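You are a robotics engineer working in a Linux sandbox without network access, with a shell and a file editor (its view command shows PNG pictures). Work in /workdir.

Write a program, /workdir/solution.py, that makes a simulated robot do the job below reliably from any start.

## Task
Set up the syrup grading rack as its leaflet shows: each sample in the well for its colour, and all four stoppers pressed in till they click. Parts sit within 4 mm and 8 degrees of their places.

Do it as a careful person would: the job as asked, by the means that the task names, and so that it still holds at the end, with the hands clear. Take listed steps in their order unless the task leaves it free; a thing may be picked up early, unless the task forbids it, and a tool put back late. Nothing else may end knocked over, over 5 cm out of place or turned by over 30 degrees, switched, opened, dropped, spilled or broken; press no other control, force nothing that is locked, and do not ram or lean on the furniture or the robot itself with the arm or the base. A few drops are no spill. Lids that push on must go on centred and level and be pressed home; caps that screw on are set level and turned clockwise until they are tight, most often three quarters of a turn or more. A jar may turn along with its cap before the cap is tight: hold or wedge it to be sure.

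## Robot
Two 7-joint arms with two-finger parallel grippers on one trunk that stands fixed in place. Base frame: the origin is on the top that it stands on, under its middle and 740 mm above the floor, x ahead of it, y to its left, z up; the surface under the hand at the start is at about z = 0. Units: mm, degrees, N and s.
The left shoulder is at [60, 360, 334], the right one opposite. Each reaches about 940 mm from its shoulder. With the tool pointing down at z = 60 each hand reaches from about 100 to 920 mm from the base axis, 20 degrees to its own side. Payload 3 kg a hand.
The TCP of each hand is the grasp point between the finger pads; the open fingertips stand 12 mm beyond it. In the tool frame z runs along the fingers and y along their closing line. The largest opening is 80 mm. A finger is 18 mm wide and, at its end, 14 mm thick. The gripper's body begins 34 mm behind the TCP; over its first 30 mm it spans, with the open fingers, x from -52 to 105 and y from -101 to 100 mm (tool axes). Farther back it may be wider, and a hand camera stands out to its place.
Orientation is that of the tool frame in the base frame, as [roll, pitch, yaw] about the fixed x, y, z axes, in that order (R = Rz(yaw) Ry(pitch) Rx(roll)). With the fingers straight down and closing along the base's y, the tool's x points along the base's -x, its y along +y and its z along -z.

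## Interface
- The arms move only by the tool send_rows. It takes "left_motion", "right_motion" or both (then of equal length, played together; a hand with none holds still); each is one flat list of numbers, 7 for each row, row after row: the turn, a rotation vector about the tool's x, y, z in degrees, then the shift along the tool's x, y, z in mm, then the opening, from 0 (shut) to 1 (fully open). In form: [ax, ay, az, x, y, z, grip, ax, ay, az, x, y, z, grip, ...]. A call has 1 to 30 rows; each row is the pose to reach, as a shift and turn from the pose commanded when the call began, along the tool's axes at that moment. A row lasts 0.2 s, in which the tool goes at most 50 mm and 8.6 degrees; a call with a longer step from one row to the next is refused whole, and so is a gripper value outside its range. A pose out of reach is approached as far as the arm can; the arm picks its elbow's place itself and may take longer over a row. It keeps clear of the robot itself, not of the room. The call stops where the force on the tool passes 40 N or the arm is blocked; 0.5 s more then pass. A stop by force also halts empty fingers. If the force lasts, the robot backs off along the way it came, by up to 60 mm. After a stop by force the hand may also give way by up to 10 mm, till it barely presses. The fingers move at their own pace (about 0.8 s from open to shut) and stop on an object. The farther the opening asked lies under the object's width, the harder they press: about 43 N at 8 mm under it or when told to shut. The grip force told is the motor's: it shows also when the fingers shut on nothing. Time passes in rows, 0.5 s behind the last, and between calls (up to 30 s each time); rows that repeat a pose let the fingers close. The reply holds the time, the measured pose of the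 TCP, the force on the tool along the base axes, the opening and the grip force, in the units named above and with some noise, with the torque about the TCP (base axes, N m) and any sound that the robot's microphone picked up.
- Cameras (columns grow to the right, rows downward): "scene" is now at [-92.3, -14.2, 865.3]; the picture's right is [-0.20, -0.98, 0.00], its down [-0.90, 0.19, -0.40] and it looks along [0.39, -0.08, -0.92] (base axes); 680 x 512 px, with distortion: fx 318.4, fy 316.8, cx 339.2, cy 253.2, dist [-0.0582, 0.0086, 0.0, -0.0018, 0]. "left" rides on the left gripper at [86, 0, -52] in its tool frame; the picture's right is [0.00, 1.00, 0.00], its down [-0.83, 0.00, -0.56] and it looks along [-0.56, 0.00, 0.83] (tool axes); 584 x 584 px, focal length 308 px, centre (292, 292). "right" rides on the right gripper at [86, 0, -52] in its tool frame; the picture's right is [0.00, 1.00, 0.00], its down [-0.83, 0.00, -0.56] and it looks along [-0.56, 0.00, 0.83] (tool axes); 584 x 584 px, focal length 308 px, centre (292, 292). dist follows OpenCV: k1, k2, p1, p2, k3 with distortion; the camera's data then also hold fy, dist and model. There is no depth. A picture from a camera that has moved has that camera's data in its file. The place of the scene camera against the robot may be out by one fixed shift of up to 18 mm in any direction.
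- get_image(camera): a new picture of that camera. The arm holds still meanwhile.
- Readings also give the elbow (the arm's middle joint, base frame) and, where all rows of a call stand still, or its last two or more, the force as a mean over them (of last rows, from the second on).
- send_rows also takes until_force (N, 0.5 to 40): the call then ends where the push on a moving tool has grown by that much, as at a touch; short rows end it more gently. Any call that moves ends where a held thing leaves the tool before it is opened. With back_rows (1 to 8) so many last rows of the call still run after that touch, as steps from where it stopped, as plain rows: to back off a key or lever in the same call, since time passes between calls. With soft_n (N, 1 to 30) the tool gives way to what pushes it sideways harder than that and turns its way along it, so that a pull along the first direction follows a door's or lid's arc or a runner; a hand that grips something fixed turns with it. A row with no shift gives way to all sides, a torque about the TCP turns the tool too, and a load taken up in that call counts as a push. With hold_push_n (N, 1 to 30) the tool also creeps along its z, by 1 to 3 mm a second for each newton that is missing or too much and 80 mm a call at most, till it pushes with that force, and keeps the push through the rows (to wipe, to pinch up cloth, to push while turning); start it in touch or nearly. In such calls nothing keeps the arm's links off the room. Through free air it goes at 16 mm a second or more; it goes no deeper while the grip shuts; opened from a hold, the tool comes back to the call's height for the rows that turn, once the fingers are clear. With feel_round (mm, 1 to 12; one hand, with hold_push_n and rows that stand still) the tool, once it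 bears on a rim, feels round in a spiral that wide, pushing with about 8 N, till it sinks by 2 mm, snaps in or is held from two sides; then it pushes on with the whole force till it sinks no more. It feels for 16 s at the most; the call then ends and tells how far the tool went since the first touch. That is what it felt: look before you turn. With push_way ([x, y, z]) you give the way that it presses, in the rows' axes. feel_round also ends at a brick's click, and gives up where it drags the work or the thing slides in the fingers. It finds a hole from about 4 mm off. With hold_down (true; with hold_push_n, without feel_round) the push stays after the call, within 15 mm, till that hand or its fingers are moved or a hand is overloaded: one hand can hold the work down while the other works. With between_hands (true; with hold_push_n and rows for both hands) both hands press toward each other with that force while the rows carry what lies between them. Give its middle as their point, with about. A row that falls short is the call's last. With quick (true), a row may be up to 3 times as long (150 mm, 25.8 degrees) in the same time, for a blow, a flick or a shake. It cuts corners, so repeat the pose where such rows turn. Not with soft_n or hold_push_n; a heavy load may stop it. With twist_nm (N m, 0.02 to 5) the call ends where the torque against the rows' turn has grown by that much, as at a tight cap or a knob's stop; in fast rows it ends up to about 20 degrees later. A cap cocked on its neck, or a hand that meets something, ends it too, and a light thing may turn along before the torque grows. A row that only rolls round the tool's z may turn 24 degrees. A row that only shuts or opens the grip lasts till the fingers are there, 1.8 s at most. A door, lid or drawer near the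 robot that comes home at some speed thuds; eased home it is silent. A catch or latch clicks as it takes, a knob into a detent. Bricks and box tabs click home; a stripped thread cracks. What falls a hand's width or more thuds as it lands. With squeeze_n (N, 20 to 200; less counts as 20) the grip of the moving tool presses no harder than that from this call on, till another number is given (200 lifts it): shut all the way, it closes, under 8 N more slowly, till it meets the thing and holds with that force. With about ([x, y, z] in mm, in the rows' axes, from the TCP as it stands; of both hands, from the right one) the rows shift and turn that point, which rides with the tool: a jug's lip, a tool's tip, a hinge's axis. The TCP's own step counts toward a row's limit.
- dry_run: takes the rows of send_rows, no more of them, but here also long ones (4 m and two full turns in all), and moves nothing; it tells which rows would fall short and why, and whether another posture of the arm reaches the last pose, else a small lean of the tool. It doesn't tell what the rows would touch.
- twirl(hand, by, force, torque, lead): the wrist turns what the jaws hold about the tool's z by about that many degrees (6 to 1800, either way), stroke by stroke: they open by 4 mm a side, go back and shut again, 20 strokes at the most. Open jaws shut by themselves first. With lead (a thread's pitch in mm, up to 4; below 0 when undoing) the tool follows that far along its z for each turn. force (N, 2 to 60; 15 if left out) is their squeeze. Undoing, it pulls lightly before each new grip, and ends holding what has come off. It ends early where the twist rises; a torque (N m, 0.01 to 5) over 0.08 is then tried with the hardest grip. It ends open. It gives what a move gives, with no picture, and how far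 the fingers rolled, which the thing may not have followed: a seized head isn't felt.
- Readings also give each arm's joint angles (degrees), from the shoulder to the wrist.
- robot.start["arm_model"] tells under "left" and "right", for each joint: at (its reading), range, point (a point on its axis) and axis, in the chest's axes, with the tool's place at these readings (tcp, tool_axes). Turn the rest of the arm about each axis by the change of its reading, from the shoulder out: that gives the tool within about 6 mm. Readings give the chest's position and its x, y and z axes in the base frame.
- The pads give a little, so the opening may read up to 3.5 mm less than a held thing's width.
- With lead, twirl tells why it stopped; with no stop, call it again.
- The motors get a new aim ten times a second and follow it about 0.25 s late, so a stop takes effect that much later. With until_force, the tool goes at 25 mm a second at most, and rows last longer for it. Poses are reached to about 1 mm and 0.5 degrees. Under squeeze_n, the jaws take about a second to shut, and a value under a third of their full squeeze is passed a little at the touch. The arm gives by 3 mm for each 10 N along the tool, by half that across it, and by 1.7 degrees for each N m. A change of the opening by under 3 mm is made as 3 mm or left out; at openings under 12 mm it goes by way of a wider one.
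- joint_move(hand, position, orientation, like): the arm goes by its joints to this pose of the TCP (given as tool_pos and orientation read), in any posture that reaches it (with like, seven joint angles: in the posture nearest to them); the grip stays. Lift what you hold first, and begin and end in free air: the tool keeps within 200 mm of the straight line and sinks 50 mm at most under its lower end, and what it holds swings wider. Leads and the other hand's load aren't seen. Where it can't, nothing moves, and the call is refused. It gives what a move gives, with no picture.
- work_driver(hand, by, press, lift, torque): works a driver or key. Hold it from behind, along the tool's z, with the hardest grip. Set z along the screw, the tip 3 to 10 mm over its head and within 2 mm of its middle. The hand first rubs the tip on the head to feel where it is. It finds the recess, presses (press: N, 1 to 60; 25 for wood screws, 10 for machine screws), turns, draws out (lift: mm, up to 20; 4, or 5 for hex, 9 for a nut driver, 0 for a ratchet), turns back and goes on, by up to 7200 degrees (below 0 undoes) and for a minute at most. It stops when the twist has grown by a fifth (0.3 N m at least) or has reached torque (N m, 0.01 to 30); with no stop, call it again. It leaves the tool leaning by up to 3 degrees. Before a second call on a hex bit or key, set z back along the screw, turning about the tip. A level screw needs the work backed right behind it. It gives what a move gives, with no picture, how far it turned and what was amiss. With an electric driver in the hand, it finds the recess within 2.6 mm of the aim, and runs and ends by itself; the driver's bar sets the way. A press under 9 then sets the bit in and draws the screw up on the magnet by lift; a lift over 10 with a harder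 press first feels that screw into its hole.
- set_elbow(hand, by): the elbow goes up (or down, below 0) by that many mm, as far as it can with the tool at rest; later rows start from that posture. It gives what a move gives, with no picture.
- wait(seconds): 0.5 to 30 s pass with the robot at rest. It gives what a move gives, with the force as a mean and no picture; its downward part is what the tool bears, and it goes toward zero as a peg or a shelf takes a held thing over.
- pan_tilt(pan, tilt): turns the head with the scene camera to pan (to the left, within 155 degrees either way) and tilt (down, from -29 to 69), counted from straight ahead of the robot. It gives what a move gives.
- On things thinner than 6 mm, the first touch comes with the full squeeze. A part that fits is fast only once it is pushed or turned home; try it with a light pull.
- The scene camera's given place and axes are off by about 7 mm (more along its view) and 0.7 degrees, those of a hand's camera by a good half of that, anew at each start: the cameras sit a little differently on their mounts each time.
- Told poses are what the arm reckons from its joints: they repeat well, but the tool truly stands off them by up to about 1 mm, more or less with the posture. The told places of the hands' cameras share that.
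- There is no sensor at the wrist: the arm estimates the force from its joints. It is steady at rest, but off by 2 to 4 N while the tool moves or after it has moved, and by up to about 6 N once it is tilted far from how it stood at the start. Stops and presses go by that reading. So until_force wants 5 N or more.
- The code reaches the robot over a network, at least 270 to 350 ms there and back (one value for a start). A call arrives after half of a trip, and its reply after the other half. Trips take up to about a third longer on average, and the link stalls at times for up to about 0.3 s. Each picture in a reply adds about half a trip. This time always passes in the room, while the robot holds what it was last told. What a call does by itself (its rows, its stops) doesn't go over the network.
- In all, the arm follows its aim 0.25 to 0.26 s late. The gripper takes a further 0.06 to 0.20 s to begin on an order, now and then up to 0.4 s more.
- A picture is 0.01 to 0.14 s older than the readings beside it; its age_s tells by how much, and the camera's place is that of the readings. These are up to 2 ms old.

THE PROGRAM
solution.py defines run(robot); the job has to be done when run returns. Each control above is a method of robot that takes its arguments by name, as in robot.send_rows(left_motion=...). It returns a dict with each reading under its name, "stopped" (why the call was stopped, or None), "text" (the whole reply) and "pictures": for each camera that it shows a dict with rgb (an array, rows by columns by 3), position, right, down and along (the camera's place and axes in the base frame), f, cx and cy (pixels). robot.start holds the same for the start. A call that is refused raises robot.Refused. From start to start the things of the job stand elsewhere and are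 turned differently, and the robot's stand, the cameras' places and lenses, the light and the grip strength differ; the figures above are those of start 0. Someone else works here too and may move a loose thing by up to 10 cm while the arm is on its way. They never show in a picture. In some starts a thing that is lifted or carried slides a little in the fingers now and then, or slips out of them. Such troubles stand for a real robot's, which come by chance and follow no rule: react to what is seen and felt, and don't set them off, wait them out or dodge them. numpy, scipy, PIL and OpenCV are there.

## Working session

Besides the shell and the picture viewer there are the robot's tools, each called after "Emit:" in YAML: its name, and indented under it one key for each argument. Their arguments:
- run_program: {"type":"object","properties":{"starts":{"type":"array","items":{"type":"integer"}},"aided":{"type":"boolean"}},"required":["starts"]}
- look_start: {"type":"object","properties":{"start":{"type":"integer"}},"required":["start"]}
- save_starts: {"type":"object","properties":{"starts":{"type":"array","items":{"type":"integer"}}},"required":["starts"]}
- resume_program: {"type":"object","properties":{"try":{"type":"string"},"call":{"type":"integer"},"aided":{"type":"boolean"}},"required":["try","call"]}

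Start 0 reads:
time: 0.0
left_tool_pos: [484.8, -7.5, 336.8]
left_orientation: [180.0, -0.1, 180.0]
left_ft_force: [0.0, 0.0, 0.0]
left_moment: [0.0, 0.0, 0.0]
left_grip_width: 79.9
left_grip_force: 0.0
left_joint angles: [35.2, 2.2, 5.7, 115.1, -0.2, 62.7, 41.0]
left_elbow: [132.0, 298.9, 647.1]
right_tool_pos: [465.4, -483.5, 292.4]
right_orientation: [179.9, -0.1, 179.9]
right_ft_force: [0.0, 0.0, 0.0]
right_moment: [0.0, 0.0, 0.0]
right_grip_width: 79.9
right_grip_force: 0.0
right_joint angles: [-18.2, -18.6, 1.3, 144.8, 0.6, 53.9, -17.3]
right_elbow: [38.9, -351.0, 660.0]
chest position: [0.1, -0.1, 334.0]
chest axes: [[1.0, 0.0, 0.0], [0.0, 1.0, 0.0], [0.0, 0.0, 1.0]]
head pan, tilt: [-11.8, 66.6]
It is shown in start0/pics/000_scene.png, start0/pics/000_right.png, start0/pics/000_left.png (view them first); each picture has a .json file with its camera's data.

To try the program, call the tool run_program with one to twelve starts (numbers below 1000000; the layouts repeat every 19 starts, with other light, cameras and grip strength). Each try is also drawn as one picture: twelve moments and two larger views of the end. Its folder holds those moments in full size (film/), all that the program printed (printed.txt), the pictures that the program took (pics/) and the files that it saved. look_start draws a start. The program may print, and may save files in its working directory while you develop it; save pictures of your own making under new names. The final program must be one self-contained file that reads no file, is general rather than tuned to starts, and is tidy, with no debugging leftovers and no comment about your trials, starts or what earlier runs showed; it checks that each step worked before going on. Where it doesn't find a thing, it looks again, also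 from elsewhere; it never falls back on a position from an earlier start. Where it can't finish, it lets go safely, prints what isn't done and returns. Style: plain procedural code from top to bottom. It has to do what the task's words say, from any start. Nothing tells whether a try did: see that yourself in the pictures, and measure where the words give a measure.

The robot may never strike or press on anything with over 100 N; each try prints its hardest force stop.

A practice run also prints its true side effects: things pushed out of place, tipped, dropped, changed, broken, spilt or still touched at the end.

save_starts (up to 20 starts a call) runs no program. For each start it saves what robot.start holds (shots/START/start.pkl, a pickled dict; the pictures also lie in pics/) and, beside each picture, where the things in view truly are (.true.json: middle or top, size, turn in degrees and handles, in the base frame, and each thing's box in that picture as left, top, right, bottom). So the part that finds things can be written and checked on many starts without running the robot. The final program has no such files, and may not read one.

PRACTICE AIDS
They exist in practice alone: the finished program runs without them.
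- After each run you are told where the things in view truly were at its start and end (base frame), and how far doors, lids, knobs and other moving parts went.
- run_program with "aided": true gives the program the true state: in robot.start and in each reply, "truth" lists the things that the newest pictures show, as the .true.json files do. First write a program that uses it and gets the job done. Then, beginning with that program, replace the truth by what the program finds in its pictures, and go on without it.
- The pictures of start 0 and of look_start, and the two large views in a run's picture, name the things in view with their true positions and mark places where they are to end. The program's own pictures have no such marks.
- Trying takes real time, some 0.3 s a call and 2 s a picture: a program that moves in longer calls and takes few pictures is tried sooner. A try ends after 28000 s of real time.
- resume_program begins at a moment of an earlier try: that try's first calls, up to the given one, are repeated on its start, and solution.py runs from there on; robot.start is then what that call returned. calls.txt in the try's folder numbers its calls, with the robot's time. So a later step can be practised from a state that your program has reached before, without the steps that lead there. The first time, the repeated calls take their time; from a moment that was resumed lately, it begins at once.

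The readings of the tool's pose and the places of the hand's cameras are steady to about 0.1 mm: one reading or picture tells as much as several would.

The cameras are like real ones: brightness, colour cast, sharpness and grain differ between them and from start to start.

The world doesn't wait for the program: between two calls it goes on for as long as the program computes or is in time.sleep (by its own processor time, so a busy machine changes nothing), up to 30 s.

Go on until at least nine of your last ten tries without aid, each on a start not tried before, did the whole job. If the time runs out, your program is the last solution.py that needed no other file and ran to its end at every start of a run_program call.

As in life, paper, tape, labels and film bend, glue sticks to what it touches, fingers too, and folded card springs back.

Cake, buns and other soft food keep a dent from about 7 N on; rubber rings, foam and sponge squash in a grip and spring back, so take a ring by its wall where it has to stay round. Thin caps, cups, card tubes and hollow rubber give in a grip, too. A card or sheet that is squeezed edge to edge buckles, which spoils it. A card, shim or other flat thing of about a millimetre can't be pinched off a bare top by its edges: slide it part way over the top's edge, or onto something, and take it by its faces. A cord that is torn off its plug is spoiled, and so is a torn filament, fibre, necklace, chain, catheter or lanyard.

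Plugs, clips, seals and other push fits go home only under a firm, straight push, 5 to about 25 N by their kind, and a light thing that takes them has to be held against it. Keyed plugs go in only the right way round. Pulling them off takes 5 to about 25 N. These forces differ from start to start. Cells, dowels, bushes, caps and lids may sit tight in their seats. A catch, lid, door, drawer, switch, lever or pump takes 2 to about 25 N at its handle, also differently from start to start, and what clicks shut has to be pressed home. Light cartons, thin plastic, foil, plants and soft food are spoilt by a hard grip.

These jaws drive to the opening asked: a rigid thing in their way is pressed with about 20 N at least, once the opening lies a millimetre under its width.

```bash
cd /workdir; ls -laR . | head -50; cat start0/pics/*.json; nproc; python3 -c "import cv2, numpy, scipy; print(cv2.__version__, numpy.__version__, scipy.__version__)"
```

```text
.:
total 16
drwxr-xr-x  4 agent agent 4096 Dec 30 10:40 .
drwxr-xr-x 22 root  root  4096 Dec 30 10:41 ..
drwxr-xr-x  2 agent agent 4096 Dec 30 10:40 pics
drwxr-xr-x  3 agent agent 4096 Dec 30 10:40 start0

./pics:
total 8
drwxr-xr-x 2 agent agent 4096 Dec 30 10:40 .
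drwxr-xr-x 4 agent agent 4096 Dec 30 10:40 ..

./start0:
total 12
drwxr-xr-x 3 agent agent 4096 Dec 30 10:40 .
drwxr-xr-x 4 agent agent 4096 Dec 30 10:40 ..
drwxr-xr-x 2 agent agent 4096 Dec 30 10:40 pics

./start0/pics:
total 1440
drwxr-xr-x 2 agent agent   4096 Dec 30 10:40 .
drwxr-xr-x 3 agent agent   4096 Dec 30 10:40 ..
-rw-r--r-- 1 agent agent    191 Jan  1  1970 000_left.json
-rw-r--r-- 1 agent agent 530860 Jan  1  1970 000_left.png
-rw-r--r-- 1 agent agent    190 Jan  1  1970 000_right.json
-rw-r--r-- 1 agent agent 397965 Jan  1  1970 000_right.png
-rw-r--r-- 1 agent agent    272 Jan  1  1970 000_scene.json
-rw-r--r-- 1 agent agent 519296 Jan  1  1970 000_scene.png
{"position": [398.2, -7.8, 389.4], "right": [-0.0013, 1.0, -0.002], "down": [0.8268, 0.0022, 0.5625], "along": [0.5625, -0.001, -0.8268], "f": 307.8, "cx": 292.0, "cy": 292.0, "age_s": 0.026}{"position": [378.3, -483.6, 344.3], "right": [0.0, 1.0, 0.0009], "down": [0.8267, -0.0005, 0.5627], "along": [0.5627, 0.0008, -0.8267], "f": 307.8, "cx": 292.0, "cy": 292.0, "age_s": 0.029}{"position": [-92.3, -14.2, 865.3], "right": [-0.2041, -0.9789, 0.0], "down": [-0.8981, 0.1873, -0.3978], "along": [0.3894, -0.0812, -0.9175], "f": 318.4, "cx": 339.2, "cy": 253.2, "fy": 316.8, "dist": [-0.0582, 0.0086, 0.0, -0.0018, 0], "model": "radial", "age_s": 0.047}2
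4.12.0 2.3.5 1.16.1
```

View /workdir/start0/pics/000_scene.png

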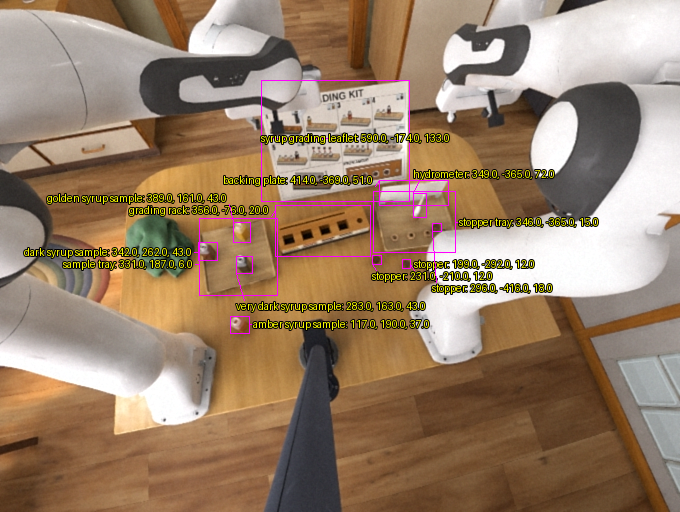

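View /workdir/start0/pics/000_right.png

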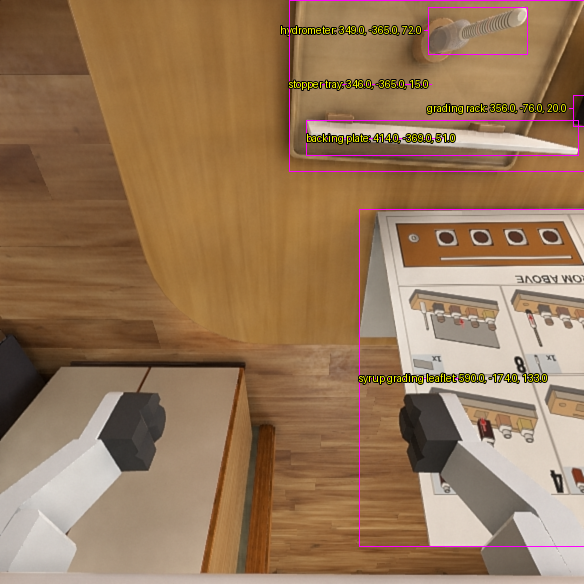

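View /workdir/start0/pics/000_left.png

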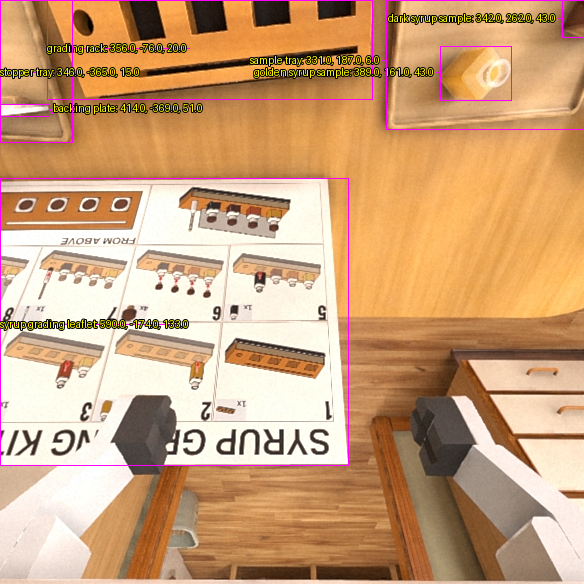

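Emit:
save_starts:
  starts: [0,1,2,3,4,5,6,7,8,9,10,11,12,13,14,15,16,17,18]

```text
shots/0: start.pkl, pics/000_scene.true.json, pics/000_right.true.json, pics/000_left.true.json
shots/1: start.pkl, pics/000_scene.true.json, pics/000_right.true.json, pics/000_left.true.json
shots/2: start.pkl, pics/000_scene.true.json, pics/000_right.true.json, pics/000_left.true.json
shots/3: start.pkl, pics/000_scene.true.json, pics/000_right.true.json, pics/000_left.true.json
shots/4: start.pkl, pics/000_scene.true.json, pics/000_right.true.json, pics/000_left.true.json
shots/5: start.pkl, pics/000_scene.true.json, pics/000_right.true.json, pics/000_left.true.json
shots/6: start.pkl, pics/000_scene.true.json, pics/000_right.true.json, pics/000_left.true.json
shots/7: start.pkl, pics/000_scene.true.json, pics/000_right.true.json, pics/000_left.true.json
shots/8: start.pkl, pics/000_scene.true.json, pics/000_right.true.json, pics/000_left.true.json
shots/9: start.pkl, pics/000_scene.true.json, pics/000_right.true.json, pics/000_left.true.json
shots/10: start.pkl, pics/000_scene.true.json, pics/000_right.true.json, pics/000_left.true.json
shots/11: start.pkl, pics/000_scene.true.json, pics/000_right.true.json, pics/000_left.true.json
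shots/12: start.pkl, pics/000_scene.true.json, pics/000_right.true.json, pics/000_left.true.json
shots/13: start.pkl, pics/000_scene.true.json, pics/000_right.true.json, pics/000_left.true.json
shots/14: start.pkl, pics/000_scene.true.json, pics/000_right.true.json, pics/000_left.true.json
shots/15: start.pkl, pics/000_scene.true.json, pics/000_right.true.json, pics/000_left.true.json
shots/16: start.pkl, pics/000_scene.true.json, pics/000_right.true.json, pics/000_left.true.json
shots/17: start.pkl, pics/000_scene.true.json, pics/000_right.true.json, pics/000_left.true.json
shots/18: start.pkl, pics/000_scene.true.json, pics/000_right.true.json, pics/000_left.true.json
```

```bash
cd /workdir; ls; ls shots | head -30; ls -R shots/0; cat shots/0/pics/*scene.true.json
```

```text
pics
shots
start0
0
1
10
11
12
13
14
15
16
17
18
2
3
4
5
6
7
8
9
shots/0:
pics
start.pkl

shots/0/pics:
000_left.json
000_left.png
000_left.true.json
000_right.json
000_right.png
000_right.true.json
000_scene.json
000_scene.png
000_scene.true.json
{"time_s": 0.0, "things": [{"name": "grading rack", "centre": [356.0, -76.0, 20.0], "size": [274.0, 84.0, 40.0], "yaw": -85.0, "tilt": 0, "foot_top_z": [0.0, 40.0], "box": [275, 205, 370, 256]}, {"name": "golden syrup sample", "centre": [389.0, 161.0, 43.0], "size": [30.0, 30.0, 73.0], "yaw": -129.0, "tilt": 0, "foot_top_z": [6.0, 79.0], "box": [233, 222, 250, 242]}, {"name": "amber syrup sample", "centre": [117.0, 190.0, 37.0], "size": [30.0, 30.0, 73.0], "yaw": -129.0, "tilt": 0, "foot_top_z": [0.0, 73.0], "box": [230, 316, 249, 333]}, {"name": "dark syrup sample", "centre": [342.0, 262.0, 43.0], "size": [30.0, 30.0, 73.0], "yaw": -13.0, "tilt": 0, "foot_top_z": [6.0, 79.0], "box": [198, 242, 217, 260]}, {"name": "very dark syrup sample", "centre":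 [283.0, 163.0, 43.0], "size": [30.0, 30.0, 73.0], "yaw": -95.0, "tilt": 0, "foot_top_z": [6.0, 79.0], "box": [236, 256, 252, 273]}, {"name": "hydrometer", "centre": [349.0, -365.0, 72.0], "size": [16.0, 16.0, 131.0], "yaw": -93.0, "tilt": 0, "foot_top_z": [6.0, 137.0], "box": [413, 193, 426, 217]}, {"name": "backing plate", "centre": [414.0, -369.0, 51.0], "size": [200.0, 4.0, 90.0], "yaw": -93.0, "tilt": 0, "foot_top_z": [6.0, 96.0], "box": [379, 180, 448, 205]}, {"name": "stopper", "centre": [231.0, -210.0, 12.0], "size": [23.0, 23.0, 23.0], "yaw": -139.0, "tilt": 0, "foot_top_z": [0.0, 23.0], "box": [372, 255, 381, 264]}, {"name": "stopper", "centre": [199.0, -292.0, 12.0], "size": [23.0, 23.0, 23.0], "yaw": 153.0, "tilt": 0, "foot_top_z": [0.0, 23.0], "box": [402, 259, 410, 268]}, {"name": "stopper", "centre": [296.0, -416.0, 18.0], "size": [23.0, 23.0, 23.0], "yaw": 41.0, "tilt": 0, "foot_top_z": [6.0, 29.0], "box": [432, 223, 441, 231]}, {"name": "syrup grading leaflet", "centre": [590.0, -174.0, 133.0], "size": [420.0, 193.0, 265.0], "yaw": -89.0, "tilt": 0, "foot_top_z": [0.0, 265.0], "box": [261, 80, 409, 201]}, {"name": "stopper tray", "centre": [346.0, -365.0, 15.0], "size": [230.0, 200.0, 30.0], "yaw": -93.0, "tilt": 0, "foot_top_z": [0.0, 30.0], "box": [373, 191, 455, 252]}, {"name": "sample tray", "centre": [331.0, 187.0, 6.0], "size": [200.0, 200.0, 12.0], "yaw": -86.0, "tilt": 0, "foot_top_z": [0.0, 12.0], "box": [199, 218, 277, 295]}]}
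```

```bash
cd /workdir; cat > /tmp/a.py <<'E'
import json,pickle
for s in range(19):
    d={}
    L=[]
    for c in ['scene','left','right']:
        for t in json.load(open(f'shots/{s}/pics/000_{c}.true.json'))['things']:
            k=(t['name'],tuple(t['centre']))
            if k not in d: d[k]=t
    st=pickle.load(open(f'shots/{s}/start.pkl','rb'))
    print('==',s, st['left_tool_pos'],st['right_tool_pos'],st['chest position'],st['head pan, tilt'], st['pictures']['scene']['position'])
    for k,t in sorted(d.items()):
        print('   ',t['name'],t['centre'],t['size'],t['yaw'],t['tilt'],t['foot_top_z'], {a:b for a,b in t.items() if a not in ('name','centre','size','yaw','tilt','foot_top_z','box')})
E
python3 /tmp/a.py; python3 - <<'E'
import pickle
st=pickle.load(open('/workdir/shots/0/start.pkl','rb'))
for k,v in st.items():
    if k=='pictures':
        for c,p in v.items(): print(c,{a:(b if a!='rgb' else b.shape) for a,b in p.items()})
    else: print(k,':',v)
E
```

```text
== 0 [484.8, -7.5, 336.8] [465.4, -483.5, 292.4] [0.1, -0.1, 334.0] [-11.8, 66.6] [-92.3 -14.2 865.3]
    amber syrup sample [117.0, 190.0, 37.0] [30.0, 30.0, 73.0] -129.0 0 [0.0, 73.0] {}
    backing plate [414.0, -369.0, 51.0] [200.0, 4.0, 90.0] -93.0 0 [6.0, 96.0] {}
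    dark syrup sample [342.0, 262.0, 43.0] [30.0, 30.0, 73.0] -13.0 0 [6.0, 79.0] {}
    golden syrup sample [389.0, 161.0, 43.0] [30.0, 30.0, 73.0] -129.0 0 [6.0, 79.0] {}
    grading rack [356.0, -76.0, 20.0] [274.0, 84.0, 40.0] -85.0 0 [0.0, 40.0] {}
    hydrometer [349.0, -365.0, 72.0] [16.0, 16.0, 131.0] -93.0 0 [6.0, 137.0] {}
    sample tray [331.0, 187.0, 6.0] [200.0, 200.0, 12.0] -86.0 0 [0.0, 12.0] {}
    stopper [199.0, -292.0, 12.0] [23.0, 23.0, 23.0] 153.0 0 [0.0, 23.0] {}
    stopper [231.0, -210.0, 12.0] [23.0, 23.0, 23.0] -139.0 0 [0.0, 23.0] {}
    stopper [296.0, -416.0, 18.0] [23.0, 23.0, 23.0] 41.0 0 [6.0, 29.0] {}
    stopper tray [346.0, -365.0, 15.0] [230.0, 200.0, 30.0] -93.0 0 [0.0, 30.0] {}
    syrup grading leaflet [590.0, -174.0, 133.0] [420.0, 193.0, 265.0] -89.0 0 [0.0, 265.0] {}
    very dark syrup sample [283.0, 163.0, 43.0] [30.0, 30.0, 73.0] -95.0 0 [6.0, 79.0] {}
== 1 [485.2, 388.4, 348.3] [554.0, -80.4, 352.0] [0.1, -0.0, 334.0] [16.0, 67.6] [-95.2  18.6 864.1]
    amber syrup sample [306.0, 477.0, 43.0] [30.0, 30.0, 73.0] 2.0 0 [6.0, 79.0] {}
    backing plate [403.0, -132.0, 51.0] [200.0, 4.0, 90.0] -87.0 0 [6.0, 96.0] {}
    dark syrup sample [313.0, 424.0, 43.0] [30.0, 30.0, 73.0] 73.0 0 [6.0, 79.0] {}
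    golden syrup sample [361.0, 356.0, 43.0] [30.0, 30.0, 73.0] -88.0 0 [6.0, 79.0] {}
    grading rack [317.0, 126.0, 20.0] [274.0, 84.0, 40.0] 136.0 0 [0.0, 40.0] {}
stopped : None
text : time: 0.0
left_tool_pos: [484.8, -7.5, 336.8]
left_orientation: [180.0, -0.1, 180.0]
left_ft_force: [0.0, 0.0, 0.0]
left_moment: [0.0, 0.0, 0.0]
left_grip_width: 79.9
left_grip_force: 0.0
left_joint angles: [35.2, 2.2, 5.7, 115.1, -0.2, 62.7, 41.0]
left_elbow: [132.0, 298.9, 647.1]
right_tool_pos: [465.4, -483.5, 292.4]
right_orientation: [179.9, -0.1, 179.9]
right_ft_force: [0.0, 0.0, 0.0]
right_moment: [0.0, 0.0, 0.0]
right_grip_width: 79.9
right_grip_force: 0.0
right_joint angles: [-18.2, -18.6, 1.3, 144.8, 0.6, 53.9, -17.3]
right_elbow: [38.9, -351.0, 660.0]
chest position: [0.1, -0.1, 334.0]
chest axes: [[1.0, 0.0, 0.0], [0.0, 1.0, 0.0], [0.0, 0.0, 1.0]]
head pan, tilt: [-11.8, 66.6]
time : 0.0
left_tool_pos : [484.8, -7.5, 336.8]
left_orientation : [180.0, -0.1, 180.0]
left_ft_force : [0.0, 0.0, 0.0]
left_moment : [0.0, 0.0, 0.0]
left_grip_width : 79.9
left_grip_force : 0.0
left_joint angles : [35.2, 2.2, 5.7, 115.1, -0.2, 62.7, 41.0]
left_elbow : [132.0, 298.9, 647.1]
right_tool_pos : [465.4, -483.5, 292.4]
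right_orientation : [179.9, -0.1, 179.9]
right_ft_force : [0.0, 0.0, 0.0]
right_moment : [0.0, 0.0, 0.0]
right_grip_width : 79.9
right_grip_force : 0.0
right_joint angles : [-18.2, -18.6, 1.3, 144.8, 0.6, 53.9, -17.3]
right_elbow : [38.9, -351.0, 660.0]
chest position : [0.1, -0.1, 334.0]
chest axes : [[1.0, 0.0, 0.0], [0.0, 1.0, 0.0], [0.0, 0.0, 1.0]]
head pan, tilt : [-11.8, 66.6]
scene {'position': array([-92.3, -14.2, 865.3]), 'right': array([-0.2041, -0.9789,  0.    ]), 'down': array([-0.8981,  0.1873, -0.3978]), 'along': array([ 0.3894, -0.0812, -0.9175]), 'f': 318.4, 'cx': 339.2, 'cy': 253.2, 'fy': 316.8, 'dist': array([-0.0582,  0.0086,  0.    , -0.0018,  0.    ]), 'model': 'radial', 'age_s': 0.047, 'rgb': (512, 680, 3)}
right {'position': array([ 378.3, -483.6,  344.3]), 'right': array([0.e+00, 1.e+00, 9.e-04]), 'down': array([ 8.267e-01, -5.000e-04,  5.627e-01]), 'along': array([ 5.627e-01,  8.000e-04, -8.267e-01]), 'f': 307.8, 'cx': 292.0, 'cy': 292.0, 'age_s': 0.029, 'rgb': (584, 584, 3)}
left {'position': array([398.2,  -7.8, 389.4]), 'right': array([-0.0013,  1.    , -0.002 ]), 'down': array([0.8268, 0.0022, 0.5625]), 'along': array([ 0.5625, -0.001 , -0.8268]), 'f': 307.8, 'cx': 292.0, 'cy': 292.0, 'age_s': 0.026, 'rgb': (584, 584, 3)}
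arm_model : {'left': {'at': [35.24, 2.21, 5.67, 115.09, -0.16, 62.74, 40.99], 'range': [[-164.0, 164.0], [-99.0, 99.0], [-164.0, 164.0], [6.0, 174.0], [-164.0, 164.0], [-33.0, 179.0], [-209.0, 119.0]], 'point': [[60.0, 360.0, 0.0], [60.0, 360.0, 0.0], [70.0, 353.0, 315.8], [132.3, 299.0, 312.6], [418.5, 50.4, 209.9], [418.5, 50.4, 209.9], [484.8, -7.4, 102.9]], 'axis': [[0.0, 0.0, -1.0], [0.5771, 0.8167, 0.0], [-0.0315, 0.0223, -0.9993], [0.6549, 0.7557, -0.0038], [-0.6705, 0.5833, 0.4585], [0.6558, 0.7549, -0.0013], [0.0012, 0.0007, 1.0]], 'slides': [False, False, False, False, False, False, False], 'tcp': [484.7, -7.4, 2.9], 'tool_axes': [[-1.0, -0.0002, 0.0012], [-0.0002, 1.0, -0.0007], [-0.0012, -0.0007, -1.0]]}, 'right': {'at': [-18.25, -18.57, 1.25, 144.76, 0.61, 53.9, -17.34], 'range': [[-164.0, 164.0], [-99.0, 99.0], [-164.0, 164.0], [6.0, 174.0], [-164.0, 164.0], [-33.0, 179.0], [-209.0, 119.0]], 'point': [[60.0, -360.0, 0.0], [60.0, -360.0, 0.0], [-35.6, -328.5, 299.6], [39.3, -351.3, 325.9], [381.8, -457.5, 165.6], [381.8, -457.5, 165.6], [465.6, -483.7, 58.5]], 'axis': [[0.0, 0.0, 1.0], [0.3132, 0.9497, 0.0], [-0.3024, 0.0997, 0.948], [0.2934, 0.956, -0.007], [0.7702, -0.2407, -0.5906], [0.2994, 0.9541, 0.0016], [-0.0013, 0.0021, -1.0]], 'slides': [False, False, False, False, False, False, False], 'tcp': [465.5, -483.5, -41.5], 'tool_axes': [[-1.0, 0.0013, 0.0013], [0.0013, 1.0, 0.0021], [-0.0013, 0.0021, -1.0]]}}Traceback (most recent call last):
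  File "/tmp/a.py", line 12, in <module>
    print('   ',t['name'],t['centre'],t['size'],t['yaw'],t['tilt'],t['foot_top_z'], {a:b for a,b in t.items() if a not in ('name','centre','size','yaw','tilt','foot_top_z','box')})
                                      ~^^^^^^^^
KeyError: 'size'
```

```bash
cd /workdir; python3 - <<'E'
from PIL import Image
for k,ss in enumerate([range(0,6),range(6,12),range(12,18)]):
    W=Image.new('RGB',(680*3,512*2))
    for i,s in enumerate(ss):
        W.paste(Image.open(f'shots/{s}/pics/000_scene.png'),((i%3)*680,(i//3)*512))
    W.save(f'pics/m{k}.png')
E
```

```text
(no output)
```

```bash
cd /workdir; cat > /tmp/a.py <<'E'
import json,pickle
for s in range(19):
    d={}
    L=[]
    for c in ['scene','left','right']:
        for t in json.load(open(f'shots/{s}/pics/000_{c}.true.json'))['things']:
            k=(t['name'],tuple(t.get('centre',t.get('top',[0]))))
            if k not in d: d[k]=t
    st=pickle.load(open(f'shots/{s}/start.pkl','rb'))
    print('==',s, st['left_tool_pos'],st['right_tool_pos'],st['head pan, tilt'], st['arm_model']['left']['point'][0])
    for k,t in sorted(d.items()):
        if 'size' in t:
            print('   ',t['name'][:12],[int(x) for x in t['centre']],int(t['yaw']),t['tilt'] or '', [int(x) for x in t['size']] if s<2 or t['name'][:5] in ('syrup',) else '')
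        else: print('   ',t)
E
python3 /tmp/a.py
```

```text
== 0 [484.8, -7.5, 336.8] [465.4, -483.5, 292.4] [-11.8, 66.6] [60.0, 360.0, 0.0]
    amber syrup  [117, 190, 37] -129  [30, 30, 73]
    backing plat [414, -369, 51] -93  [200, 4, 90]
    dark syrup s [342, 262, 43] -13  [30, 30, 73]
    golden syrup [389, 161, 43] -129  [30, 30, 73]
    grading rack [356, -76, 20] -85  [274, 84, 40]
    hydrometer [349, -365, 72] -93  [16, 16, 131]
    sample tray [331, 187, 6] -86  [200, 200, 12]
    stopper [199, -292, 12] 153  [23, 23, 23]
    stopper [231, -210, 12] -139  [23, 23, 23]
    stopper [296, -416, 18] 41  [23, 23, 23]
    stopper tray [346, -365, 15] -93  [230, 200, 30]
    syrup gradin [590, -174, 133] -89  [420, 193, 265]
    very dark sy [283, 163, 43] -95  [30, 30, 73]
== 1 [485.2, 388.4, 348.3] [554.0, -80.4, 352.0] [16.0, 67.6] [60.0, 360.0, 0.0]
    amber syrup  [306, 477, 43] 2  [30, 30, 73]
    backing plat [403, -132, 51] -87  [200, 4, 90]
    dark syrup s [313, 424, 43] 73  [30, 30, 73]
    golden syrup [361, 356, 43] -88  [30, 30, 73]
    grading rack [317, 126, 20] 136  [274, 84, 40]
    {'name': 'green t-shirt', 'centre': [410.0, 612.0, 32.0], 'corners': [[365.0, 513.0, 2.0], [509.0, 682.0, 4.0], [461.0, 713.0, 4.0], [292.0, 564.0, 8.0]], 'top_z': 111.0, 'own_corners': [[405.0, 691.0, 1.0], [413.0, 619.0, 1.0], [311.0, 563.0, 1.0], [486.0, 666.0, 1.0]], 'lies_open': 0.21, 'neck': [387.0, 528.0, 5.0], 'box': [184, 146, 238, 208]}
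    hydrometer [338, -135, 72] -87  [16, 16, 131]
    sample tray [332, 400, 6] -89  [200, 200, 12]
    stopper [132, -199, 12] -11  [23, 23, 23]
    stopper [170, -130, 12] 126  [23, 23, 23]
    stopper [291, -156, 18] -154  [23, 23, 23]
    stopper [339, -32, 18] 118  [23, 23, 23]
    stopper tray [335, -136, 15] -87  [230, 200, 30]
    syrup gradin [583, 123, 133] -91  [420, 193, 265]
    very dark sy [288, 354, 43] -92  [30, 30, 73]
== 2 [514.6, 418.6, 335.2] [554.3, -79.8, 274.1] [11.8, 66.0] [60.0, 360.0, 0.0]
    amber syrup  [283, 415, 43] -179  
    backing plat [398, -150, 51] -90  
    dark syrup s [402, 407, 43] -53  
    golden syrup [400, 342, 43] 147  
    grading rack [325, 144, 20] -133  
    {'name': 'green t-shirt', 'centre': [409.0, 612.0, 32.0], 'corners': [[365.0, 513.0, 2.0], [509.0, 683.0, 4.0], [460.0, 713.0, 4.0], [292.0, 565.0, 8.0]], 'top_z': 111.0, 'own_corners': [[405.0, 691.0, 1.0], [413.0, 619.0, 1.0], [311.0, 563.0, 1.0], [486.0, 667.0, 1.0]], 'lies_open': 0.21, 'neck': [387.0, 528.0, 5.0], 'box': [135, 139, 202, 214]}
    hydrometer [333, -150, 72] -90  
    sample tray [330, 395, 6] -90  
    stopper [128, -221, 12] -77  
    stopper [167, -114, 12] 9  
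    stopper [267, -204, 18] -33  
    stopper [301, -18, 12] -132  
    stopper tray [330, -150, 15] -90  
    syrup gradin [581, 125, 133] -93  [420, 193, 265]
    very dark sy [333, 338, 43] 11  
== 3 [562.7, 407.1, 267.0] [552.2, -89.6, 275.3] [1.7, 59.0] [60.0, 360.0, 0.0]
    amber syrup  [285, 410, 43] 80  
    backing plat [408, -214, 51] -89 2 
    dark syrup s [337, 359, 43] -89  
    golden syrup [412, 266, 43] 57  
    grading rack [327, 74, 20] -125  
    {'name': 'green t-shirt', 'centre': [409.0, 562.0, 32.0], 'corners': [[365.0, 463.0, 2.0], [509.0, 633.0, 4.0], [460.0, 663.0, 4.0], [292.0, 515.0, 8.0]], 'top_z': 111.0, 'own_corners': [[405.0, 641.0, 1.0], [413.0, 569.0, 1.0], [311.0, 513.0, 1.0], [486.0, 617.0, 1.0]], 'lies_open': 0.21, 'neck': [387.0, 478.0, 5.0], 'box': [155, 232, 209, 290]}
    hydrometer [345, -215, 72] -89  
    sample tray [348, 345, 6] -94  
    stopper [197, -187, 12] -96  
    stopper [209, -247, 12] 84  
    stopper [257, -225, 18] -106  
    stopper [321, -129, 18] -167  
    stopper tray [342, -215, 15] -89  
    syrup gradin [589, 96, 133] -92  [420, 193, 265]
    very dark sy [344, 418, 43] 112  
== 4 [544.7, 302.0, 291.3] [544.1, -208.3, 311.4] [20.4, 59.0] [60.0, 360.0, 0.0]
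    amber syrup  [259, 378, 43] -163  
    backing plat [398, -200, 51] -90  
    dark syrup s [340, 423, 43] -8  
    golden syrup [357, 286, 43] -14  
    grading rack [376, 86, 20] -87  
    {'name': 'green t-shirt', 'centre': [410.0, 562.0, 32.0], 'corners': [[365.0, 463.0, 2.0], [509.0, 632.0, 4.0], [461.0, 663.0, 4.0], [292.0, 514.0, 8.0]], 'top_z': 111.0, 'own_corners': [[405.0, 641.0, 1.0], [413.0, 569.0, 1.0], [311.0, 513.0, 1.0], [486.0, 616.0, 1.0]], 'lies_open': 0.21, 'neck': [387.0, 478.0, 5.0], 'box': [215, 197, 265, 258]}
    hydrometer [333, -200, 72] -90  
    sample tray [330, 345, 6] -90  
    stopper [152, -238, 12] -61  
    stopper [200, -275, 12] 25  
    stopper [205, -227, 12] -172  
    stopper [277, -27, 12] -54  
    stopper tray [330, -200, 15] -90  
    syrup gradin [580, 111, 133] -88  [420, 193, 265]
    very dark sy [285, 300, 43] -93  
== 5 [649.5, 239.6, 334.3] [559.1, -221.8, 337.7] [-2.7, 64.4] [60.0, 360.0, 0.0]
    amber syrup  [260, 354, 43] 68  
    backing plat [394, -249, 51] -87 2 
    dark syrup s [389, 316, 43] -153  
    golden syrup [401, 254, 43] 131  
    grading rack [314, -5, 20] 179  
    hydrometer [331, -253, 72] -87  
    stopper [172, -286, 12] 112  
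    stopper [202, -237, 10] 151 59 
    stopper [240, -271, 18] -38  
    stopper [317, -168, 18] -20  
    stopper tray [328, -253, 15] -87  
    syrup gradin [583, -4, 133] -91  [420, 193, 265]
    very dark sy [303, 266, 43] -121  
== 6 [442.0, 344.0, 332.5] [484.8, -22.5, 334.3] [9.6, 61.7] [60.0, 360.0, 0.0]
    amber syrup  [299, 418, 43] 45  
    backing plat [398, -150, 51] -90  
    dark syrup s [356, 427, 43] 162  
    golden syrup [375, 350, 43] -86  
    grading rack [313, 153, 20] -158  
    {'name': 'green t-shirt', 'centre': [410.0, 612.0, 32.0], 'corners': [[365.0, 513.0, 2.0], [509.0, 682.0, 4.0], [461.0, 713.0, 4.0], [292.0, 564.0, 8.0]], 'top_z': 111.0, 'own_corners': [[405.0, 691.0, 1.0], [413.0, 619.0, 1.0], [311.0, 563.0, 1.0], [486.0, 666.0, 1.0]], 'lies_open': 0.21, 'neck': [387.0, 528.0, 5.0], 'box': [140, 195, 200, 262]}
    hydrometer [333, -150, 72] -90  
    sample tray [330, 395, 6] -90  
    stopper [148, -220, 12] 56  
    stopper [207, -170, 12] -67  
    stopper [293, -137, 18] 45  
    stopper [312, -88, 18] 110  
    stopper tray [330, -150, 15] -90  
    syrup gradin [595, 166, 133] -90  [420, 193, 265]
    very dark sy [326, 360, 43] 9  
== 7 [551.6, -95.9, 318.9] [68.6, -779.3, 316.8] [-18.8, 60.9] [60.0, 360.0, 0.0]
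    amber syrup  [186, 111, 37] 3  
    backing plat [398, -468, 51] -89 2 
    dark syrup s [396, 152, 43] 93  
    golden syrup [289, 42, 43] 128  
    grading rack [309, -125, 20] -15  
    hydrometer [335, -469, 72] -89  
    sample tray [355, 86, 6] -89  
    stopper [163, -480, 12] 125  
    stopper [244, -513, 18] -24  
    stopper [299, -467, 18] 29  
    stopper [333, -412, 18] -75  
    syrup gradin [592, -212, 133] -88  [420, 193, 265]
    very dark sy [372, 95, 43] -112  
== 8 [611.9, 202.5, 349.5] [558.2, -297.5, 319.1] [-2.4, 64.1] [60.0, 360.0, 0.0]
    amber syrup  [303, 287, 43] -30  
    backing plat [396, -250, 51] -90 2 
    dark syrup s [374, 313, 43] -170  
    golden syrup [370, 360, 43] 168  
    grading rack [364, 27, 20] -77  
    hydrometer [333, -250, 72] -90  
    stopper [164, -253, 12] 10  
    stopper [244, -317, 18] 174  
    stopper [245, -82, 12] 54  
    stopper [285, -248, 18] 68  
    stopper tray [330, -250, 15] -90  
    syrup gradin [568, 42, 133] -93  [420, 193, 265]
    very dark sy [304, 234, 43] 125  
== 9 [619.2, 261.9, 349.2] [560.1, -252.9, 347.0] [-2.2, 64.1] [60.0, 360.0, 0.0]
    amber syrup  [258, 333, 43] -163  
    backing plat [420, -245, 51] -82  
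    dark syrup s [341, 367, 43] -24  
    golden syrup [339, 298, 43] 28  
    grading rack [385, 37, 20] -93  
    hydrometer [356, -254, 72] -82  
    stopper [166, -246, 12] -48  
    stopper [199, -298, 12] -80  
    stopper [278, -65, 12] 127  
    stopper [295, -263, 18] 121  
    stopper tray [353, -255, 15] -82  
    syrup gradin [591, 44, 133] -92  [420, 193, 265]
    very dark sy [328, 241, 43] -18  
== 10 [454.0, 403.9, 353.5] [681.5, -127.6, 263.9] [4.0, 66.5] [60.0, 360.0, 0.0]
    amber syrup  [268, 388, 43] -86  
    backing plat [396, -150, 51] -90 2 
    dark syrup s [309, 333, 43] -173  
    golden syrup [383, 411, 43] -61  
    grading rack [347, 131, 20] -94  
    {'name': 'green t-shirt', 'centre': [410.0, 612.0, 32.0], 'corners': [[365.0, 513.0, 2.0], [509.0, 682.0, 4.0], [461.0, 713.0, 4.0], [292.0, 564.0, 8.0]], 'top_z': 111.0, 'own_corners': [[405.0, 691.0, 1.0], [413.0, 619.0, 1.0], [311.0, 563.0, 1.0], [486.0, 666.0, 1.0]], 'lies_open': 0.21, 'neck': [387.0, 528.0, 5.0], 'box': [86, 168, 158, 244]}
    hydrometer [333, -150, 72] -90  
    sample tray [319, 396, 6] -90  
    stopper [146, -235, 12] 160  
    stopper [255, -200, 18] 145  
    stopper [270, -124, 18] 180  
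    stopper [342, -72, 18] 127  
    stopper tray [330, -150, 15] -90  
    syrup gradin [568, 43, 133] -93  [420, 193, 265]
    very dark sy [313, 385, 43] -90  
== 11 [525.6, 418.6, 297.6] [558.4, -75.8, 347.4] [3.3, 65.8] [60.0, 360.0, 0.0]
    amber syrup  [273, 420, 43] 139  
    backing plat [397, -162, 51] -80 2 
    dark syrup s [365, 445, 43] 133  
    golden syrup [366, 325, 43] 80  
    grading rack [372, 134, 20] -87  
    {'name': 'green t-shirt', 'centre': [409.0, 612.0, 32.0], 'corners': [[365.0, 513.0, 2.0], [509.0, 683.0, 4.0], [460.0, 713.0, 4.0], [292.0, 565.0, 8.0]], 'top_z': 111.0, 'own_corners': [[405.0, 691.0, 1.0], [413.0, 619.0, 1.0], [311.0, 563.0, 1.0], [486.0, 667.0, 1.0]], 'lies_open': 0.21, 'neck': [387.0, 528.0, 5.0], 'box': [110, 180, 176, 249]}
    hydrometer [335, -173, 72] -80  
    sample tray [341, 392, 6] -92  
    stopper [113, -194, 12] -56  
    stopper [171, -192, 12] -149  
    stopper [239, -144, 18] 41  
    stopper [305, -126, 18] -89  
    stopper tray [332, -174, 15] -80  
    syrup gradin [581, 174, 133] -88  [420, 193, 265]
    very dark sy [283, 350, 43] -49  
== 12 [570.0, -39.7, 312.9] [365.0, -406.5, 349.9] [-16.5, 65.6] [60.0, 360.0, 0.0]
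    amber syrup  [158, 186, 37] 125  
    backing plat [396, -450, 51] -90 2 
    dark syrup s [348, 140, 43] -109  
    golden syrup [354, 29, 43] -108  
    grading rack [321, -180, 20] 158  
    hydrometer [333, -450, 72] -90  
    sample tray [330, 95, 6] -90  
    stopper [247, -443, 18] 34  
    stopper [297, -495, 18] 157  
    stopper [331, -369, 18] 49  
    stopper tray [330, -450, 15] -90  
    syrup gradin [580, -170, 133] -90  [420, 193, 265]
    very dark sy [300, 33, 43] -176  
== 13 [581.8, 373.1, 306.5] [569.0, -123.2, 268.8] [9.5, 65.2] [60.0, 360.0, 0.0]
    amber syrup  [264, 410, 43] -90  
    backing plat [396, -150, 51] -90 2 
    dark syrup s [318, 411, 43] 23  
    golden syrup [376, 361, 43] 127  
    grading rack [307, 142, 20] -9  
    {'name': 'green t-shirt', 'centre': [409.0, 612.0, 32.0], 'corners': [[365.0, 513.0, 2.0], [509.0, 683.0, 4.0], [460.0, 713.0, 4.0], [292.0, 565.0, 8.0]], 'top_z': 111.0, 'own_corners': [[405.0, 691.0, 1.0], [413.0, 619.0, 1.0], [311.0, 563.0, 1.0], [486.0, 667.0, 1.0]], 'lies_open': 0.21, 'neck': [387.0, 528.0, 5.0], 'box': [120, 169, 186, 240]}
    hydrometer [333, -150, 72] -90  
    sample tray [314, 371, 6] -83  
    stopper [188, -267, 12] 101  
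    stopper [209, -187, 11] 92 90 
    stopper [239, -13, 12] 155  
    stopper [250, -126, 18] 39  
    stopper tray [330, -150, 15] -90  
    syrup gradin [575, 140, 133] -88  [420, 193, 265]
    very dark sy [269, 296, 43] 60  
== 14 [566.8, 264.5, 308.3] [516.4, -245.5, 294.4] [-6.4, 58.8] [60.0, 360.0, 0.0]
    amber syrup  [273, 332, 43] 51  
    backing plat [396, -250, 51] -90 2 
    dark syrup s [374, 317, 43] 147  
    golden syrup [353, 236, 43] 152  
    grading rack [328, -8, 20] -152  
    {'name': 'green t-shirt', 'centre': [409.0, 512.0, 32.0], 'corners': [[365.0, 413.0, 2.0], [509.0, 583.0, 4.0], [460.0, 613.0, 4.0], [292.0, 465.0, 8.0]], 'top_z': 111.0, 'own_corners': [[405.0, 591.0, 1.0], [413.0, 519.0, 1.0], [311.0, 463.0, 1.0], [486.0, 567.0, 1.0]], 'lies_open': 0.21, 'neck': [387.0, 428.0, 5.0], 'box': [132, 251, 194, 312]}
    hydrometer [333, -250, 72] -90  
    sample tray [328, 300, 6] -87  
    stopper [164, -188, 12] 58  
    stopper [190, -190, 15] -98 147 
    stopper [270, -276, 18] 180  
    stopper [315, -185, 18] -37  
    stopper tray [330, -250, 15] -90  
    syrup gradin [588, 14, 133] -92  [420, 193, 265]
    very dark sy [286, 233, 43] -148  
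== 15 [485.0, -9.8, 260.2] [516.8, -469.5, 269.8] [-12.8, 67.0] [60.0, 360.0, 0.0]
    amber syrup  [92, 189, 37] -127  
    backing plat [396, -350, 51] -90 2 
    dark syrup s [344, 253, 43] -70  
    golden syrup [403, 210, 43] 79  
    grading rack [410, -75, 20] -95  
    hydrometer [333, -350, 72] -90  
    sample tray [330, 195, 6] -90  
    stopper [178, -303, 12] 19  
    stopper [222, -191, 12] -57  
    stopper [257, -343, 18] -85  
    stopper tray [330, -350, 15] -90  
    syrup gradin [584, -90, 133] -90  [420, 193, 265]
    very dark sy [324, 192, 43] -164  
== 16 [484.9, -2.8, 263.1] [422.9, -452.7, 361.5] [-26.9, 65.2] [60.0, 360.0, 0.0]
    amber syrup  [147, 142, 37] 105  
    backing plat [404, -439, 51] -88  
    dark syrup s [406, 97, 43] -170  
    golden syrup [352, 23, 43] 142  
    grading rack [319, -139, 20] -143  
    {'name': 'green t-shirt', 'centre': [409.0, 312.0, 32.0], 'corners': [[365.0, 213.0, 2.0], [509.0, 383.0, 4.0], [460.0, 413.0, 4.0], [292.0, 265.0, 8.0]], 'top_z': 111.0, 'own_corners': [[405.0, 391.0, 1.0], [413.0, 319.0, 1.0], [311.0, 263.0, 1.0], [486.0, 367.0, 1.0]], 'lies_open': 0.21, 'neck': [387.0, 228.0, 5.0], 'box': [56, 252, 150, 332]}
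    hydrometer [339, -441, 72] -88  
    sample tray [330, 95, 6] -90  
    stopper [275, -417, 18] -178  
    stopper [471, -341, 15] 119 139 
    stopper tray [336, -441, 15] -88  
    syrup gradin [575, -200, 133] -89  [420, 193, 265]
    very dark sy [260, 74, 43] 128  
== 17 [552.3, 346.8, 274.5] [603.9, -76.5, 252.6] [5.6, 66.5] [60.0, 360.0, 0.0]
    amber syrup  [258, 393, 43] -116  
    backing plat [413, -171, 51] -86  
    dark syrup s [336, 457, 43] 51  
    golden syrup [375, 350, 43] -86  
    grading rack [405, 137, 20] -82  
    {'name': 'green t-shirt', 'centre': [409.0, 612.0, 32.0], 'corners': [[365.0, 513.0, 2.0], [509.0, 683.0, 4.0], [460.0, 713.0, 4.0], [292.0, 565.0, 8.0]], 'top_z': 111.0, 'own_corners': [[405.0, 691.0, 1.0], [413.0, 619.0, 1.0], [311.0, 563.0, 1.0], [486.0, 667.0, 1.0]], 'lies_open': 0.21, 'neck': [387.0, 528.0, 5.0], 'box': [134, 175, 195, 241]}
    hydrometer [348, -175, 72] -86  
    sample tray [330, 395, 6] -90  
    stopper [120, -216, 12] -44  
    stopper [193, -229, 12] 141  
    stopper [281, 25, 12] -7  
    stopper [299, -132, 18] -70  
    stopper tray [345, -176, 15] -86  
    syrup gradin [584, 110, 133] -88  [420, 193, 265]
    very dark sy [324, 388, 43] 128  
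== 18 [556.5, -56.6, 333.6] [462.2, -487.4, 321.3] [-19.0, 65.3] [60.0, 360.0, 0.0]
    amber syrup  [132, 166, 37] 84  
    backing plat [396, -450, 51] -90 2 
    dark syrup s [386, 150, 43] -33  
    golden syrup [393, 78, 43] 66  
    grading rack [393, -171, 20] -88  
    hydrometer [333, -450, 72] -90  
    sample tray [319, 87, 6] -89  
    stopper [287, -387, 18] -160  
    stopper [288, -289, 12] -60  
    stopper tray [330, -450, 15] -90  
    syrup gradin [572, -167, 133] -85  [420, 193, 265]
    very dark sy [271, 21, 43] -82  
```

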